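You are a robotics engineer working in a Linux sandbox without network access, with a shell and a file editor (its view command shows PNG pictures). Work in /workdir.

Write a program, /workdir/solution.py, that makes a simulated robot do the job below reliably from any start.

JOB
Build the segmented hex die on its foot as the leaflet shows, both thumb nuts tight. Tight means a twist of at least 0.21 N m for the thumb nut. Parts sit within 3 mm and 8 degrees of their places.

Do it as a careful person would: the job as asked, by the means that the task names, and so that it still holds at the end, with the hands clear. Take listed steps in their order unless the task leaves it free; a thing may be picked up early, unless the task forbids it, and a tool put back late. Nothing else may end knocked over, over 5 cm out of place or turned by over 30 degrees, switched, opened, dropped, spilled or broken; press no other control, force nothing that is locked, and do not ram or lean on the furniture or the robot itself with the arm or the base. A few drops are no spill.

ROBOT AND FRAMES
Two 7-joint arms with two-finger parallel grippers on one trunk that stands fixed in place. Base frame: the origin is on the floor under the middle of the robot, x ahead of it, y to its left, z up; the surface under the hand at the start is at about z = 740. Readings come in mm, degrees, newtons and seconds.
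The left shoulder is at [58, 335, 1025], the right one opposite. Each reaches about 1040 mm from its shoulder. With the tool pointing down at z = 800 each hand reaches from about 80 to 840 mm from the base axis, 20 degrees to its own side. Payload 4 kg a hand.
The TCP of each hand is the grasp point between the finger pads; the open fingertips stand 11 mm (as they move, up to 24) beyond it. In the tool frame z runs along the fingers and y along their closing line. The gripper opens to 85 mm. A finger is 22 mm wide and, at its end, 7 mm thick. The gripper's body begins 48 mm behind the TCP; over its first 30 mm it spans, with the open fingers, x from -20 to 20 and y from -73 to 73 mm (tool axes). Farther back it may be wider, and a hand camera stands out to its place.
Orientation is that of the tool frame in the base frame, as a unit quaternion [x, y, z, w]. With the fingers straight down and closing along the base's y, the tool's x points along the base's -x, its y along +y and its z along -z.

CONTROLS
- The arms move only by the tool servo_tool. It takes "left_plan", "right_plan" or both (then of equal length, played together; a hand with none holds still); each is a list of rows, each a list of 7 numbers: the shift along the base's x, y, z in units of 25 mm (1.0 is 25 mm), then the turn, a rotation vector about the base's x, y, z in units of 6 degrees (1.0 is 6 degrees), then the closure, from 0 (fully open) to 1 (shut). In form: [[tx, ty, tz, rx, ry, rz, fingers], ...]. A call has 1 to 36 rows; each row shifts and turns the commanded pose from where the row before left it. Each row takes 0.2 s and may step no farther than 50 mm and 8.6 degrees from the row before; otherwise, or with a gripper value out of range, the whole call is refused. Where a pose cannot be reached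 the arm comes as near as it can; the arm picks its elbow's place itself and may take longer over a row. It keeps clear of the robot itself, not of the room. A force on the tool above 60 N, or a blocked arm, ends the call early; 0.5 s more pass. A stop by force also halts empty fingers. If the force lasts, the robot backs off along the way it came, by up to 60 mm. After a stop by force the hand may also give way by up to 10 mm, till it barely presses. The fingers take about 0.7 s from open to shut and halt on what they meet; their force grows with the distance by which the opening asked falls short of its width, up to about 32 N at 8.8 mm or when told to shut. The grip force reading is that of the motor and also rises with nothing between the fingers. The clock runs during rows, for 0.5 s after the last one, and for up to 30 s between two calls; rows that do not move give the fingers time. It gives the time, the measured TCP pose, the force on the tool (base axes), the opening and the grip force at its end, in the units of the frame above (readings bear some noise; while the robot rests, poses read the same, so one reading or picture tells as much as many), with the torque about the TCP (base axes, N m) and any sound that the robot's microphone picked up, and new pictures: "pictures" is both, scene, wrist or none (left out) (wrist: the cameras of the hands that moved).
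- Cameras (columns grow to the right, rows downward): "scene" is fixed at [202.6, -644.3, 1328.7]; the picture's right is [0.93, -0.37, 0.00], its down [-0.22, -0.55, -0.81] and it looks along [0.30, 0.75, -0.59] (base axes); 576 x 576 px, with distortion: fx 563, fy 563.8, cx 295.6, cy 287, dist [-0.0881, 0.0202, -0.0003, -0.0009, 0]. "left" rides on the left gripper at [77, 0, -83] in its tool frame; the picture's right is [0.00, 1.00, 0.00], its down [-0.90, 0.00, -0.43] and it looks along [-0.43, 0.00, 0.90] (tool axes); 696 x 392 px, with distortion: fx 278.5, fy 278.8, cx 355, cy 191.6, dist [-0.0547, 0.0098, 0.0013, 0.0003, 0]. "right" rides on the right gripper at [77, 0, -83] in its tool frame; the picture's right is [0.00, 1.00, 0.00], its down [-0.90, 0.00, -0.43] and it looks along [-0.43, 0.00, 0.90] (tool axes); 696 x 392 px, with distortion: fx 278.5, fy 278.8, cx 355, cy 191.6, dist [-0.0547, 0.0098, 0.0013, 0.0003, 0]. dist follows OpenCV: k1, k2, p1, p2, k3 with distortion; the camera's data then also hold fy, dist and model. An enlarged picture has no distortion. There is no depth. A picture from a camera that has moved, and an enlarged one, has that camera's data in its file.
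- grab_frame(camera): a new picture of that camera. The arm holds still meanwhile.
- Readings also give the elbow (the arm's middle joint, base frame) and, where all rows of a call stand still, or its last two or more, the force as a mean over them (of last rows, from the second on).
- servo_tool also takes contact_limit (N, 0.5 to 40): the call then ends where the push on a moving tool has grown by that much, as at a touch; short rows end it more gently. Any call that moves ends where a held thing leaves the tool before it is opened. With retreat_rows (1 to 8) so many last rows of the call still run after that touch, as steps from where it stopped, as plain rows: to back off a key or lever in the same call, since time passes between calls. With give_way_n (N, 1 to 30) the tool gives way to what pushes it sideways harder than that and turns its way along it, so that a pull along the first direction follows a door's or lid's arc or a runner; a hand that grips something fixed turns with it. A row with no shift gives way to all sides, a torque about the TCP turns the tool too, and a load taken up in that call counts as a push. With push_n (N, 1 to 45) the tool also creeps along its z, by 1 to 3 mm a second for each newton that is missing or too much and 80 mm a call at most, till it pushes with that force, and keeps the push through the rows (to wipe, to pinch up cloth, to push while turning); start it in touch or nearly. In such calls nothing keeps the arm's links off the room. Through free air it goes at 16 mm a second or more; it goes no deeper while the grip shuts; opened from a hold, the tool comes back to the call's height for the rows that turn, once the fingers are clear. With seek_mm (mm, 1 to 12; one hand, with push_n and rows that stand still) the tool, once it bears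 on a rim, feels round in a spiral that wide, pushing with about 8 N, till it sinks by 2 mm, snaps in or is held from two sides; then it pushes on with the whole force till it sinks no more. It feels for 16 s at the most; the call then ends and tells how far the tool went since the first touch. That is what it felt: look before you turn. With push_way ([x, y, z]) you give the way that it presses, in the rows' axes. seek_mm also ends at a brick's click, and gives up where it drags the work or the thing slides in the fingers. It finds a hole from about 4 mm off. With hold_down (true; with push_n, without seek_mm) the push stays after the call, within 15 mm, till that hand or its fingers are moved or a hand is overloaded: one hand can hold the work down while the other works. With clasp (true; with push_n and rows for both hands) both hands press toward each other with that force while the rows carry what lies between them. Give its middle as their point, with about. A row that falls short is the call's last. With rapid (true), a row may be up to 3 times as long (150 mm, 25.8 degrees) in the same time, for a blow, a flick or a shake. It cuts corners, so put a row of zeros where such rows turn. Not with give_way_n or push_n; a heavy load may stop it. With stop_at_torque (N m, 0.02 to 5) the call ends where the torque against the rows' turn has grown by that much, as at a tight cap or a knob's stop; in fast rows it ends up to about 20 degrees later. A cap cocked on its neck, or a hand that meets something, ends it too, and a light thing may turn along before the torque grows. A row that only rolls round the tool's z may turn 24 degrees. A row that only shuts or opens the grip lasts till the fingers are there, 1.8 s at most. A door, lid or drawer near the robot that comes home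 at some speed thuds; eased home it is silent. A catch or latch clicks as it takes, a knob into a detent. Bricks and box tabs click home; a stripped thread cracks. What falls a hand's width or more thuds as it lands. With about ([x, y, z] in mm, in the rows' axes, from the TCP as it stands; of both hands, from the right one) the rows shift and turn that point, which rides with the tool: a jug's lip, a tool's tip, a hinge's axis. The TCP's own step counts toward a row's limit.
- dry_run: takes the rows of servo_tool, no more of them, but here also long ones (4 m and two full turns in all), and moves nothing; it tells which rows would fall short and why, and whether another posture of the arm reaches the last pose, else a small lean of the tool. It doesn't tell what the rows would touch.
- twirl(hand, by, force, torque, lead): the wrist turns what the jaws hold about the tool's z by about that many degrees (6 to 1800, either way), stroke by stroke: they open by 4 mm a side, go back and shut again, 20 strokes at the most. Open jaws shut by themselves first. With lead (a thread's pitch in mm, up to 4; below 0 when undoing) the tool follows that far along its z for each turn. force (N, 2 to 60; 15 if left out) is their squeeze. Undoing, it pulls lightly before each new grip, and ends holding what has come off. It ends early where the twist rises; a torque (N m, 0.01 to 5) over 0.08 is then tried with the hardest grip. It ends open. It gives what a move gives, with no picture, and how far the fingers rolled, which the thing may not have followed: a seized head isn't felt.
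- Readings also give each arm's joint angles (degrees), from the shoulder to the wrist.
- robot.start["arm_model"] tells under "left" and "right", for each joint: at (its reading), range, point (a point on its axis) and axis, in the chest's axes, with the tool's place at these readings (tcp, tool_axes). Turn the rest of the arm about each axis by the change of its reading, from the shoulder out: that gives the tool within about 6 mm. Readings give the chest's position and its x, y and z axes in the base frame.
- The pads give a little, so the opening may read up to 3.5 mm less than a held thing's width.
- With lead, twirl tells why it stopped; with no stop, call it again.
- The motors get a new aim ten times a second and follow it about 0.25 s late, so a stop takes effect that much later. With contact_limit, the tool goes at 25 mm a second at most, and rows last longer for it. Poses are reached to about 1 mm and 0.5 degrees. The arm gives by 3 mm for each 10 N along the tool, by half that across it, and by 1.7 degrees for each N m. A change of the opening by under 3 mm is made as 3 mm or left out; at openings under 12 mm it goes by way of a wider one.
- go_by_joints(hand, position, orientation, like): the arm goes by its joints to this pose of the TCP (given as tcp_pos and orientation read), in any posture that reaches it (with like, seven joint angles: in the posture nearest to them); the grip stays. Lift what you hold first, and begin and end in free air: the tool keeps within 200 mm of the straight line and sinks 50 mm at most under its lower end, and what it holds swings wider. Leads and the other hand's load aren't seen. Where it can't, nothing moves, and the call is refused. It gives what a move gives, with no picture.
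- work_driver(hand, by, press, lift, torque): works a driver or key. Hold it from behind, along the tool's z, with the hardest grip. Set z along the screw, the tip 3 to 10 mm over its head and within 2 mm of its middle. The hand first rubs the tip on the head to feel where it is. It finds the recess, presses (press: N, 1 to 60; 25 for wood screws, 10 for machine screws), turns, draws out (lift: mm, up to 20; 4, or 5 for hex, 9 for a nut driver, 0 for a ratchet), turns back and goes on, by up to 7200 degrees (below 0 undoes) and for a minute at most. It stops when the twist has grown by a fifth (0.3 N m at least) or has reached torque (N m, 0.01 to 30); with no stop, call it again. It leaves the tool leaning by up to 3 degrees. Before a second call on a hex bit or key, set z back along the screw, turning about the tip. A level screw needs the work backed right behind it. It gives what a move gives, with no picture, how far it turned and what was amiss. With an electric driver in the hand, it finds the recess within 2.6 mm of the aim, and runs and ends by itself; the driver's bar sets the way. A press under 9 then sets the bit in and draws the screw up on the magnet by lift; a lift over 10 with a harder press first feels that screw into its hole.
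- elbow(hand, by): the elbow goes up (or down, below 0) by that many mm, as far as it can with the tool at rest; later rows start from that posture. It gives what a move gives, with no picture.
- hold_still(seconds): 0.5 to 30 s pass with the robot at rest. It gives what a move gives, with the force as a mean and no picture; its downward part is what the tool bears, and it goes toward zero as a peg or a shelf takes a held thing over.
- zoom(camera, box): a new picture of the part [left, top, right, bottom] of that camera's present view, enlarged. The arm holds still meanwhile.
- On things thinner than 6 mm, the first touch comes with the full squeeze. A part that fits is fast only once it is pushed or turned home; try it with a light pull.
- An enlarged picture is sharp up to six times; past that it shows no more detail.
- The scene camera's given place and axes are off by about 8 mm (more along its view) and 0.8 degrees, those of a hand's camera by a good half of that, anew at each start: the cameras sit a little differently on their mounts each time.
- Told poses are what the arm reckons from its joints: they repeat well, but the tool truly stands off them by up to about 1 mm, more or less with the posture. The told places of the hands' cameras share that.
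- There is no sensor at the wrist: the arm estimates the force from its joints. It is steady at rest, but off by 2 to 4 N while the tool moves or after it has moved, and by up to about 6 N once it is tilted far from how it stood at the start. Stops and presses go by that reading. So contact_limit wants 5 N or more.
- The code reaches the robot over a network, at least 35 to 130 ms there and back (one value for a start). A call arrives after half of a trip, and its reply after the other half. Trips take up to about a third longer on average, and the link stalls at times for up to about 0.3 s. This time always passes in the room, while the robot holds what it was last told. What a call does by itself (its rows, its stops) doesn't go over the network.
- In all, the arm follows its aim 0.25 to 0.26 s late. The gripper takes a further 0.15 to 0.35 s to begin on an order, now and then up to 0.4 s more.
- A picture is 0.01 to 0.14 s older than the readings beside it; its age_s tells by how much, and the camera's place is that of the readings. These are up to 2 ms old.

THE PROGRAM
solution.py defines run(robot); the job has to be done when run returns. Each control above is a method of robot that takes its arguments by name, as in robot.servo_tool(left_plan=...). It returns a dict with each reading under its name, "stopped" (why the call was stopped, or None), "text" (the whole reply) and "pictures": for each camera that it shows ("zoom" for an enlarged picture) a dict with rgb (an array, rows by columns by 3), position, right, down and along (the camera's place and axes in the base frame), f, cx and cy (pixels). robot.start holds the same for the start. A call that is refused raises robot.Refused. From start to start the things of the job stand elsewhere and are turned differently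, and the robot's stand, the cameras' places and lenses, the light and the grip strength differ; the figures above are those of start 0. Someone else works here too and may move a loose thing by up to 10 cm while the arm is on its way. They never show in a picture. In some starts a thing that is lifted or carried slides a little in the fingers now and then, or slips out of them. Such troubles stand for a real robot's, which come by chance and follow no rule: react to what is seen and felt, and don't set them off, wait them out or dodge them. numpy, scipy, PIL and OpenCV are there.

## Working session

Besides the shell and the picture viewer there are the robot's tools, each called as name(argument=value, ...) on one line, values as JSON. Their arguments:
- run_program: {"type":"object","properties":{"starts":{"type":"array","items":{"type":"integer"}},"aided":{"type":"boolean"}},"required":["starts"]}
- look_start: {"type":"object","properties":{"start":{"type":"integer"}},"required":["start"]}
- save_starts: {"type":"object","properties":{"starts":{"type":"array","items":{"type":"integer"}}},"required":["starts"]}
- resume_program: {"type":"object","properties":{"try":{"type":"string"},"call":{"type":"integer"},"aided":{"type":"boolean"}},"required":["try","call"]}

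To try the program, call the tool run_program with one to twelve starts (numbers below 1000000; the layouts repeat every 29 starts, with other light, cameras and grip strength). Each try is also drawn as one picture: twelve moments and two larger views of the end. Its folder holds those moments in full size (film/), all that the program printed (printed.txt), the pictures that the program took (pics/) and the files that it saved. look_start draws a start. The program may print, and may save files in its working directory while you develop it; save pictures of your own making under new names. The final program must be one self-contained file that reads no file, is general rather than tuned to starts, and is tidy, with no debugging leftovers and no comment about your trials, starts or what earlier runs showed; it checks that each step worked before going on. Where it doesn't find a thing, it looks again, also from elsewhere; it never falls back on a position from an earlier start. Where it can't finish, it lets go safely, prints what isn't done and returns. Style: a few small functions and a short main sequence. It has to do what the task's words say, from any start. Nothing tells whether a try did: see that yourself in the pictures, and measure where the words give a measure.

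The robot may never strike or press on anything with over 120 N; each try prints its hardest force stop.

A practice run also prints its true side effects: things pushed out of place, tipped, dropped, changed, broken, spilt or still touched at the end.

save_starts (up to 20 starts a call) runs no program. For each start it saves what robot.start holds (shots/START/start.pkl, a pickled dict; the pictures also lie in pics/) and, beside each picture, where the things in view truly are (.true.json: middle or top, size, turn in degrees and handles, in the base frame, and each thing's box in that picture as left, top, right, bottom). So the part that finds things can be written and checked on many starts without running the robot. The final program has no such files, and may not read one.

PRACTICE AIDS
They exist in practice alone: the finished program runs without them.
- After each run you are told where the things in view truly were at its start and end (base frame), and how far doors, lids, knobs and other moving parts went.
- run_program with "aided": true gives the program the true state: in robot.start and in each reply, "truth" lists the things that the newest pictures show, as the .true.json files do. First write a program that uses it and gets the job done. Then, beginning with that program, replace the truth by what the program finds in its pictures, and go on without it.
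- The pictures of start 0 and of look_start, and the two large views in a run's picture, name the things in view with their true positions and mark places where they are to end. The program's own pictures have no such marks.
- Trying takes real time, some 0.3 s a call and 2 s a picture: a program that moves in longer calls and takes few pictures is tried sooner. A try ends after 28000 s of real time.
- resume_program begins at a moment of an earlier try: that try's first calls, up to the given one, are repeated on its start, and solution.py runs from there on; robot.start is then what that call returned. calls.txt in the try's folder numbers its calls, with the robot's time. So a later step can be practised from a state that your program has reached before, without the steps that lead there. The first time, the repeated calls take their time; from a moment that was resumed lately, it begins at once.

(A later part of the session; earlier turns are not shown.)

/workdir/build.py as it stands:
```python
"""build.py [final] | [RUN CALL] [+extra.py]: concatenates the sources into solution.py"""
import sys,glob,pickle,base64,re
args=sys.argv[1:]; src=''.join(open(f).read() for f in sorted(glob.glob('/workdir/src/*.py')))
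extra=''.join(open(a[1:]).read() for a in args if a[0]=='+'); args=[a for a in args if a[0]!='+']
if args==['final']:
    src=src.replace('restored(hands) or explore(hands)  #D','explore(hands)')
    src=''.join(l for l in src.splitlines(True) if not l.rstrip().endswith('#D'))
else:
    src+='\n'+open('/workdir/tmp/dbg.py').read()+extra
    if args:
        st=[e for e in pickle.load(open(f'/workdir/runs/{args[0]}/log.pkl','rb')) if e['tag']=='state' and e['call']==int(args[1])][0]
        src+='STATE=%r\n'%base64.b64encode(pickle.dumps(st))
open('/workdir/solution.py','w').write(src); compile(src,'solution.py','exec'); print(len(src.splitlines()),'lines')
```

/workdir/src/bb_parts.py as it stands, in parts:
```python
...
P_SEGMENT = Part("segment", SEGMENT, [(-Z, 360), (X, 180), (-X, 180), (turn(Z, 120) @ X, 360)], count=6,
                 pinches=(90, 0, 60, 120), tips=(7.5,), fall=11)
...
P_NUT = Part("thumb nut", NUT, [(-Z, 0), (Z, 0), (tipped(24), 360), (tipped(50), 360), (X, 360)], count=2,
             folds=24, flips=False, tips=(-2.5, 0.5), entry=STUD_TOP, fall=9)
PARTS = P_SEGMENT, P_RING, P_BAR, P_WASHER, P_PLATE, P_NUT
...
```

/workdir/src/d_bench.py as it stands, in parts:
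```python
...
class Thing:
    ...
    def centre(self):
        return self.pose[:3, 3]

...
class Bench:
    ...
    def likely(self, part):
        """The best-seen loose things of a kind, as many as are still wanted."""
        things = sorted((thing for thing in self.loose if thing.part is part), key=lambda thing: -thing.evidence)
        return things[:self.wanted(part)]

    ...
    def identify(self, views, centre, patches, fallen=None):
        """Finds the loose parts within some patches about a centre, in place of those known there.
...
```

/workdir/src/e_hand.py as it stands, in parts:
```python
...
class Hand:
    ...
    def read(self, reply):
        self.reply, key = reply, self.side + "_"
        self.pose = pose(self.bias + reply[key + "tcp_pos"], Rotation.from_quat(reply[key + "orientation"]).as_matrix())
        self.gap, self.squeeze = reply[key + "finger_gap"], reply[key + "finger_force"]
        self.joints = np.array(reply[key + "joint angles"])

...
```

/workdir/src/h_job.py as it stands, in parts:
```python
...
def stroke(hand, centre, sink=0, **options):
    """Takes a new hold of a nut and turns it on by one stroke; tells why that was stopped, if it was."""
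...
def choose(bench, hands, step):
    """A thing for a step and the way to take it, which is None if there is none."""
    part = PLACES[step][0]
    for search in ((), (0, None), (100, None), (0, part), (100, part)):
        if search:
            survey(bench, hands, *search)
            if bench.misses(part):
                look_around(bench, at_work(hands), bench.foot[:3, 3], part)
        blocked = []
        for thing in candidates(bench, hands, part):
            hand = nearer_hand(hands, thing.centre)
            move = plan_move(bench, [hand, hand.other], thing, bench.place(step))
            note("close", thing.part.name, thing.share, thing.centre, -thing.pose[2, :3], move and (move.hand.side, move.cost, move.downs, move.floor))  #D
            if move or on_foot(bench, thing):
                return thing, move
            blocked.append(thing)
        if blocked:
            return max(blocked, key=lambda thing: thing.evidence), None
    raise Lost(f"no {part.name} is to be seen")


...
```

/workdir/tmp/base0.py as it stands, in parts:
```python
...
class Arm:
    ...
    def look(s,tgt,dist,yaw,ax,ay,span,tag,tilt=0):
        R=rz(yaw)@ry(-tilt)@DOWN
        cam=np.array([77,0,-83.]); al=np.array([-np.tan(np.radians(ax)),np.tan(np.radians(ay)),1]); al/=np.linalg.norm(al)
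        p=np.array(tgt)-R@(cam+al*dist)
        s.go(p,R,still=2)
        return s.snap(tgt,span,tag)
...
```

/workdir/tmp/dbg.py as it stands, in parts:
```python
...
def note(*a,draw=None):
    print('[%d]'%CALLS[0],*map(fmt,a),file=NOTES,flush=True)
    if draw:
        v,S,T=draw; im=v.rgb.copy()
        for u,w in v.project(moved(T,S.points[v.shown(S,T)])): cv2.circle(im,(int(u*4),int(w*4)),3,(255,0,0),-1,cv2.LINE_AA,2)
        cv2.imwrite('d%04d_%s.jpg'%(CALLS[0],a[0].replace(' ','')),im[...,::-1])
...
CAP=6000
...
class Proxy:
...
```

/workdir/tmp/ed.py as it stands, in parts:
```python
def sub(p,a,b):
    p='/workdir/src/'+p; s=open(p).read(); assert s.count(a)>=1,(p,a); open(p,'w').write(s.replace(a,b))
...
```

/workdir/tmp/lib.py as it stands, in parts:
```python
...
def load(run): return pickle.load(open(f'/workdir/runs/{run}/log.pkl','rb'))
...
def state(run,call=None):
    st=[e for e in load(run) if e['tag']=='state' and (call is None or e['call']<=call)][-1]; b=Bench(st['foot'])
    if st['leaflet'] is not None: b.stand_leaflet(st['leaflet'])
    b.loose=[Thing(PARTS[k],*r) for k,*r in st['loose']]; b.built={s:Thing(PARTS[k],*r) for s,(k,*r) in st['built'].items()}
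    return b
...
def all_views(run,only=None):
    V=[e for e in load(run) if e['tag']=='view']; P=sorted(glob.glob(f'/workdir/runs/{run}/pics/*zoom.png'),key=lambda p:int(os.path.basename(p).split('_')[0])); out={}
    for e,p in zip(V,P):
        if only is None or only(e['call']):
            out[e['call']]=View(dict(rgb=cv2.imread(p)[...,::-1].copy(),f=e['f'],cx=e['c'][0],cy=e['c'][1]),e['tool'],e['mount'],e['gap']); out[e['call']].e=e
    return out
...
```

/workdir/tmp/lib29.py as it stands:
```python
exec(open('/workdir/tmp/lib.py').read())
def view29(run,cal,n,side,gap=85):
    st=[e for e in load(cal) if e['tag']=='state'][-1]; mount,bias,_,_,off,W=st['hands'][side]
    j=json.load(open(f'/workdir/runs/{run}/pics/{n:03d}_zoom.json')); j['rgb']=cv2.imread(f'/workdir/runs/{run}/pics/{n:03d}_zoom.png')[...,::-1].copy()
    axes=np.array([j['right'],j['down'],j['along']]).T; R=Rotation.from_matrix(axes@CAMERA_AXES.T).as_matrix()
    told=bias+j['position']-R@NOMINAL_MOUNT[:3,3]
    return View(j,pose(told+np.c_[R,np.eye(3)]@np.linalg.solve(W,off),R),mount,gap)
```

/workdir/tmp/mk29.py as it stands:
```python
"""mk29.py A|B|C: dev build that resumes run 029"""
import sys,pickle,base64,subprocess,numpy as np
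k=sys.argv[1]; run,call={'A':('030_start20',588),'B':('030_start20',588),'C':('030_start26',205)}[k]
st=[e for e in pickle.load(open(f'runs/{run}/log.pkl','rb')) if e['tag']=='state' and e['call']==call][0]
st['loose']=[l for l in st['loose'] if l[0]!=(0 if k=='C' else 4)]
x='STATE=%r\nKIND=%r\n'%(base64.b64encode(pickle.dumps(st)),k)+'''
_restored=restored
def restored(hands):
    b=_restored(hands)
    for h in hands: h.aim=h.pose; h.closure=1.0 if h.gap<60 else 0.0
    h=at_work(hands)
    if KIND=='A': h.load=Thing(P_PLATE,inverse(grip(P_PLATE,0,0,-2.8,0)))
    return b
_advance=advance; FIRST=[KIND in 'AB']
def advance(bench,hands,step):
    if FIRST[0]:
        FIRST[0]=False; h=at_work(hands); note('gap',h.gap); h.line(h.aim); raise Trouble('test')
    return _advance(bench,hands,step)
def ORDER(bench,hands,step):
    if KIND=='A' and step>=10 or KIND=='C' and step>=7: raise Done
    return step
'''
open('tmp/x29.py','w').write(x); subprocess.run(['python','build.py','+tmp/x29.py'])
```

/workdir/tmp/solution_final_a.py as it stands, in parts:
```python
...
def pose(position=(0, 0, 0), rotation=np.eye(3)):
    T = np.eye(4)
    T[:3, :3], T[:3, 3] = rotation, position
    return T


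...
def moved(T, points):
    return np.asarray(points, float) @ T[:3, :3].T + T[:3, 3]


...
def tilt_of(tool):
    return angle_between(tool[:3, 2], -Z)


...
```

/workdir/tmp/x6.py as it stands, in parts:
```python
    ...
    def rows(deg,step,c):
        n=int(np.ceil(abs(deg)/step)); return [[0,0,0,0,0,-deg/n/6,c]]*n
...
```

```bash
cd /workdir && cp tmp/solution_final_a.py solution.py; cat runs/033_start26/notes.txt | cut -c1-330 | head -50; grep -n "contact_limit" runs/033_start26/trace.txt | head -12 | cut -c1-260; ls runs/033_start26/pics | grep zoom.png | tr '\n' ' '
```

```text
[207] == step 5 advance clock 613.70 real 386 cpu 1
[234] survey ((ate 0.67 [543 111 765]) (ing 0.66 [344 -36 765]) (her 0.76 [474  39 756]) (nut 0.75 [380 141 760]) (bar 0.68 [ 486 -275  782]) (nut 0.60 [429 216 754]) (nut 0.49 [410 -69 769]) (nut 0.49 [ 409 -107  771]))
[238] around [454.9  -89.53 760.98] ((ing 0.70 [344 -37 765] 0) (her 0.76 [474  38 756] 0))
[263] survey ((ate 0.65 [542 111 766]) (ing 0.70 [344 -36 765]) (her 0.83 [474  39 756]) (nut 0.77 [380 141 760]) (bar 0.66 [ 486 -275  782]) (nut 0.54 [429 216 754]) (bar 0.53 [236 107 752]) (ent 0.59 [231  46 749]) (ent 0.53 [233 153 747]) (ent 0.51 [235  19 758]))
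[268] gone segment [230.89  46.23 748.82]
[272] around [230.89  46.23 760.98] ((ing 0.72 [344 -37 765] 0))
[299] survey ((ate 0.68 [543 111 766]) (ing 0.67 [344 -36 765]) (her 0.77 [474  39 756]) (nut 0.75 [380 141 760]) (bar 0.72 [ 486 -275  782]) (nut 0.60 [429 216 754]) (ent 0.55 [ 604 -222  761]) (ent 0.51 [409 -78 772]) (ent 0.50 [ 410 -110  772]))
[306] close segment 0.65 [ 604.44 -222.16  759.79] [-0.25  0.44 -0.86] None
[312] shoved segment [ 604.44 -222.16  759.79] [  5.28 -29.96   0.  ] 0.00 [  4.73 -30.91  -3.77]
[312] TROUBLE the segment had to be pushed
[312] == step 5 recover clock 981.90 real 827 cpu 214
[318] around [ 608.97 -253.06  760.98] ((ent 0.74 [ 605 -243  747] 90) (bar 0.65 [ 486 -276  782] 0))
[318] == step 5 advance clock 992.00 real 837 cpu 216
[322] close segment 0.75 [ 604.66 -243.35  746.71] [ 1.    0.08 -0.  ] None
[329] shoved segment [ 604.66 -243.35  746.71] [ 23.31 -19.56   0.  ] 0.00 [ 24.08 -17.14   0.88]
[329] TROUBLE the segment had to be pushed
[329] == step 5 recover clock 1023.30 real 857 cpu 217
[336] around [ 637.34 -262.17  760.98] ((ent 0.68 [ 628 -260  747] 90) (bar 0.65 [ 486 -276  782] 0))
[336] == step 5 advance clock 1034.40 real 867 cpu 220
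[343] close segment 0.76 [ 628.49 -260.73  746.71] [ 1.   -0.08  0.  ] (right 15.55 ([-0. -0. -1.] [ 1.   -0.08  0.  ]) True)
[349] last look (116.58 0.80) [ 0.36 -0.15  0.11]
[353] gripped 21.60 23.70 [0.21 0.21 2.32] 20.00 40.60
[355] load 0.67 [ 0.75  2.05 -0.3 ] [16.4  -0.53 -7.93] (-31.11 80.11 80.00 56.32)
[357] load 0.82 [-0.23  0.06  0.38] [ 0.05  0.24 -0.1 ] (123.02 106.08 106.33 17.40)
[358] landed [-0.22  0.16  0.96] [ 562.96 -249.49  769.98] 70.24 [-0. -0. -1.]
[360] == step 5 advance clock 1080.70 real 907 cpu 222
[368] close segment 0.74 [ 562.56 -249.12  769.98] [ 0. -0. -1.] (right 0.36 () False)
[371] last look (86.47 0.74) [0.4  0.05 0.07]
[374] gripped 13.70 13.60 [-0.09 -0.19 -0.67] 0.00 41.00
[376] load 0.73 [ 0.21 -0.08 -0.17] [-0.1  -0.09 -0.3 ] (79.42 69.03 68.63 67.91)
[378] load 0.69 [ 0.29  0.   -0.5 ] [ 0.04 -0.11 -0.14] (72.50 -0.66 10.13 8.47)
[378] foot [ 0.22 -0.3   0.01] 0.04 (389.89 0.65)
[382] lowered segment [ 0.04  0.28 12.06] tips 28.23
[385] dropped in 0.00
[391] foot seen (844.84 0.55)
[391] sits 5 segment 0.59 [ 0.07 -0.38 -0.49] 0.96
[391] sits 0 segment 0.60 [ 0.09 -0.9  -1.17] 1.57
[391] sits 1 segment 0.66 [ 0.97 -1.35 -0.25] 1.45
[391] sits 2 segment 0.65 [-0.39 -0.52 -0.67] 0.55
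[391] sits 3 segment 0.66 [ 0.11 -1.03 -0.74] 1.07
[391] sits 4 segment 0.73 [-0.44 -0.51 -1.18] 1.30
[391] == step 6 advance clock 1129.10 real 949 cpu 223
[395] close stress ring 0.68 [343.91 -36.73 764.98] [ 0. -0. -1.] (right 0.23 () False)
[398] last look (358.41 0.67) [ 0.35 -0.45  0.18]
[401] gripped 58.80 59.00 [-0.45 -0.11 -0.63] 0.00 40.20
[403] load 0.74 [-0.12 -0.07 -0.25] [0.12 0.01 0.1 ] (428.58 60.80 61.89 13.84)
[405] load 0.68 [ 0.02  0.01 -0.01] [ 0.05  0.05 -0.26] (380.41 9.29 -10.51 36.99)
[405] foot [ 0.03 -0.63  0.02] 0.02 (196.05 0.60)
[407] lowered stress ring [ 0.48 -0.04  0.24] tips 9.33
[414] foot seen (813.60 0.54)
59:310 servo_tool r rows13 d[  0.   0. -38.] c1.00 {'contact_limit': 8} -> [604.8, -221.9, 804.2] F[-0.7, -1.0, 0.8] gap0.0 j[  1  49 -18  81  17  53  36] stopped in row 13 (right hand): the force on the tool changed by as much as was asked; the commanded pose
61:312 servo_tool r rows16 d[  5.28 -29.96   0.  ] c1.00 {'contact_limit': 20} -> [609.0, -253.1, 799.8] F[2.4, 0.2, -0.5] gap0.0 j[ -2  49 -18  81  17  52  40] 
72:327 servo_tool r rows13 d[  0.   0. -38.] c1.00 {'contact_limit': 8} -> [613.1, -244.9, 777.9] F[-2.1, -0.2, -0.3] gap0.0 j[   1   51  -15   81   15   50 -140] stopped in row 13 (right hand): the force on the tool changed by as much as was asked; the comman
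74:329 servo_tool r rows16 d[ 23.31 -19.56   0.  ] c1.00 {'contact_limit': 20} -> [637.3, -262.2, 777.8] F[-1.7, -0.2, 6.4] gap0.0 j[  -1   54  -14   75   14   53 -136] 
91:351 servo_tool r rows8 d[  0.   0. -30.] c0.63 {'contact_limit': 10} -> [636.8, -273.7, 766.0] F[-0.3, -3.4, 0.1] gap31.6 j[-10  63 -17  61  -2  68 -56] 
92:352 servo_tool r rows3 d[ 0.  0. -5.] c0.63 {'contact_limit': 6} -> [636.8, -273.7, 766.0] F[-0.1, -3.5, 1.0] gap31.6 j[-10  63 -17  61  -2  68 -56] stopped in row 3 (right hand): the force on the tool changed by as much as was asked; the commanded pose now
96:358 servo_tool r rows10 d[  0.   0. -30.] c1.00 {'contact_limit': 6} -> [565.8, -271.5, 785.5] F[0.0, -2.5, -1.4] gap21.3 j[-46  96 -71  62  13  80 106] stopped in row 10 (right hand): the force on the tool changed by as much as was asked; the commanded pos
108:373 servo_tool r rows8 d[  0.  -0. -30.] c0.75 {'contact_limit': 10} -> [562.8, -249.2, 800.7] F[0.5, -0.1, -1.5] gap22.1 j[ -3  45 -20  91  20  47   6] 
113:380 servo_tool r rows8 d[  0.   0. -29.] c1.00 {'contact_limit': 8} -> [438.1, -100.3, 829.8] F[-0.1, -1.5, -1.4] gap13.7 j[  3  42 -43 103  37  50  56] 
114:381 servo_tool r rows3 d[2.6 1.5 0. ] c1.00 {'contact_limit': 8} -> [440.6, -98.8, 830.2] F[-1.3, -0.4, -1.2] gap13.7 j[  4  42 -43 103  37  50  56] 
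115:382 servo_tool r rows9 d[  0.   0. -17.] c1.00 {'contact_limit': 7} -> [440.7, -98.8, 828.4] F[-1.5, -1.9, -0.6] gap13.7 j[  4  42 -43 103  37  50  56] stopped in row 4 (right hand): the force on the tool changed by as much as was asked; the commanded pose
128:400 servo_tool r rows8 d[ -0.  -0. -30.] c0.21 {'contact_limit': 10} -> [343.6, -37.1, 780.3] F[-0.1, -0.8, 0.7] gap67.2 j[  29   40  -24  113   27   33 -145] 
305_zoom.png 309_zoom.png 310_zoom.png 315_zoom.png 316_zoom.png 320_zoom.png 321_zoom.png 327_zoom.png 328_zoom.png 331_zoom.png 332_zoom.png 335_zoom.png 336_zoom.png 338_zoom.png 341_zoom.png 343_zoom.png 344_zoom.png 347_zoom.png 348_zoom.png 351_zoom.png 352_zoom.png 357_zoom.png 358_zoom.png 362_zoom.png 363_zoom.png 366_zoom.png 367_zoom.png 371_zoom.png 373_zoom.png 375_zoom.png 377_zoom.png 379_zoom.png 380_zoom.png 385_zoom.png 386_zoom.png 390_zoom.png 391_zoom.png 397_zoom.png 398_zoom.png 401_zoom.png 402_zoom.png 405_zoom.png 406_zoom.png 411_zoom.png 414_zoom.png 424_zoom.png 426_zoom.png 428_zoom.png 430_zoom.png 443_zoom.png 445_zoom.png 448_zoom.png 452_zoom.png 458_zoom.png 464_zoom.png 466_zoom.png 476_zoom.png 478_zoom.png 481_zoom.png 486_zoom.png 488_zoom.png 499_zoom.png 501_zoom.png 503_zoom.png 506_zoom.png 509_zoom.png 514_zoom.png 516_zoom.png 523_zoom.png 525_zoom.png 
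```

```bash
cd /workdir && cp -r src tmp/src_ctx9b
head -c 900 tmp/e20.py; echo; head -c 600 tmp/e21.py; echo; head -c 600 tmp/e22.py; cat > tmp/t37.py <<'E'
exec(open('/workdir/tmp/lib29.py').read())
import re, multiprocessing as mp
def job(run):
    L=load(run); st=[e for e in L if e['tag']=='state'][0]
    if st['leaflet'] is None: return run,'no leaflet'
    calls=[e['call'] for e in L if e['tag']=='view' and e['call']<=st['call']][-12:]; V=list(all_views(run,lambda c:c in calls).values())
    B=state(run,st['call']); old=[t for p in PARTS for t in B.likely(p)]; B.loose=[]
    front=moved(B.leaflet,[-148.5,0,0]); c=np.r_[front[:2],B.foot[2,3]-20]
    f=B.identify(V,c,(2,7)); g=[]
    for part in (P_SEGMENT,P_NUT): g+=B.identify(V,c+[15,-120,0],(1,3),part)
    ph=[t for t in f+g if not any(o.part is t.part and np.linalg.norm(o.centre-t.centre)<8 for o in old)]
    weakest={p:min([round(o.evidence) for o in old if o.part is p],default=0) for p in PARTS}
    return run,sorted({(t.part.name[-3:],float(round(t.share,2)),round(t.evidence),'real>=%d'%weakest[t.part],round(t.centre[0]-front[0]),round(t.centre[2])) for t in ph})
runs=[os.path.basename(p) for p in sorted(glob.glob('runs/02[78]_start*')+glob.glob('runs/030_start*'))]
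with mp.Pool(2) as P:
    for r in P.imap(job,runs): print(*r,flush=True)
E
time OMP_NUM_THREADS=1 python tmp/t37.py
```

```text
exec(open('tmp/ed.py').read())
sub('e_hand.py','''        if stopped == "out of reach":
            self.shunned.append(goal)
''','''        if stopped == "out of reach":
            self.shunned.append(goal)
        if stopped and "left the tool" in stopped:
            self.read(self.robot.hold_still(seconds=1.5))
''')
sub('e_hand.py','''        self.gap, self.joints = reply[key + "finger_gap"], np.array(reply[key + "joint angles"])
''','''        self.gap, self.squeeze = reply[key + "finger_gap"], reply[key + "finger_force"]
        self.joints = np.array(reply[key + "joint angles"])
''')
sub('h_job.py','''    """Turns a seated nut on while the fingers slip over its knurl, till the wrist has felt the twist asked for."""
    for _ in range(3):
        stroke(hand, seat)
''','''    """Turns a seated nut on till the wrist has felt the twist asked for.

    Each stroke that slips over the
exec(open('tmp/ed.py').read())
sub('a_geom.py','import collections\n','''"""Builds the segmented hex die on its foot.

The hand cameras are calibrated on the foot, and the parts are found by fitting their edges to the pictures.
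Each part is taken, stood upright if need be, lined up by sight, lowered by touch and then inspected.
Lengths are in mm, angles in degrees, and poses are 4 x 4 matrices in the base frame unless told otherwise.
"""
import collections
''')
sub('a_geom.py','second face normal, kind, ring)."""','second face normal, kind)."""')
sub('a_geom.py','itertools.repeat(RIDGE if bend
exec(open('tmp/ed.py').read())
sub('h_job.py','tries[bench.steps_left()[0]] < 24','tries[bench.steps_left()[0]] < MOST_TRIES')
sub('h_job.py','tries[step] += 10 * isinstance(trouble, Lost)','tries[step] += MOST_TRIES // 3 * isinstance(trouble, Lost)')
sub('h_job.py','''# ---------------------------------------------------------------- the job
''','''# ---------------------------------------------------------------- the job

MOST_TRIES = 42

''')
sub('h_job.py','''    way = max((turn(Z, yaw) @ X for yaw in range(0, 360, 20)), key=lambda way: (
        np.minimum(height_at(room, thing.centre + n027_start58 []
027_start60 []
027_start62 []
027_start64 []
027_start65 []
027_start66 []
027_start68 []
027_start69 []
027_start70 []
027_start71 [('nut', 0.42, 42, 'real>=90', -3, 752), ('nut', 0.47, 53, 'real>=90', 4, 759)]
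027_start75 []
027_start76 []
028_start100 []
028_start65 []
028_start77 [('nut', 0.47, 52, 'real>=115', 10, 758)]
028_start87 []
028_start89 []
028_start91 []
028_start92 []
028_start93 [('nut', 0.42, 45, 'real>=107', -3, 752)]
028_start94 []
028_start95 []
028_start98 []
028_start99 [('nut', 0.44, 49, 'real>=93', -2, 754)]
030_start20 [('nut', 0.42, 41, 'real>=116', -13, 750)]
030_start26 []
real	2m20.368s
user	4m34.462s
sys	0m0.588s
```

```bash
cd /workdir && python - <<'E'
exec(open('tmp/ed.py').read())
sub('h_job.py','''            blocked.append(thing)
''','''            if thing.share > 0.5:
                blocked.append(thing)
''')
E
cat > tmp/xdrop.py <<'E'

# practice only: opens the fingers at random moments, to exercise the recovery
RNG=np.random.default_rng(); DROPS=collections.Counter(); PER_ROW=0.016; CAP=4200; TRUTH={}
_call=Hand.call
def _dropping(self,control,goal,**k):
    key=self.side+'_plan'
    if control=='servo_tool' and self.load and self.closure==1 and np.abs(np.array(k[key])[:,:6]).max()>0:
        name=self.load.part.name; rows=k[key]
        hits=np.flatnonzero(RNG.random(len(rows))<PER_ROW*(0.45 if name=='segment' else 1.3))
        if len(hits) and DROPS[name]<(3 if name=='segment' else 2 if name=='thumb nut' else 1):
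            n=hits[0]; DROPS[name]+=1; c=1-(self.gap+5)/85; load=self.load; self.load=None
            k[key]=[r if i<n else r[:6]+[c] for i,r in enumerate(rows[:n+3])]
            _call(self,control,goal,**k); self.aim=self.pose; self.read(self.robot.hold_still(seconds=0.5))
            T=self.pose@load.pose; note('DROP',name,'row',n,'of',len(rows),T[:3,3],'tilt',tilt_of(self.pose)); print('drop',name,np.round(T[:3,3]).astype(int))
            self.load=load; _call(self,'servo_tool',self.pose,**{key:[[0]*6+[1.0]]})
            return 'the thing left the tool'
    return _call(self,control,goal,**k)
Hand.call=_dropping
def tighten(hand,seat): stroke(hand,seat)
_getattr=Proxy.__getattr__
def _with_truth(s,n):
    f=_getattr(s,n)
    def call(**k):
        r=f(**k)
        if n=='zoom' and r.get('truth'): LOG.append(dict(tag='truth',call=CALLS[0],truth=r['truth']))
        return r
    return call
Proxy.__getattr__=_with_truth
E
python build.py +tmp/xdrop.py
```

```text
1926 lines
```

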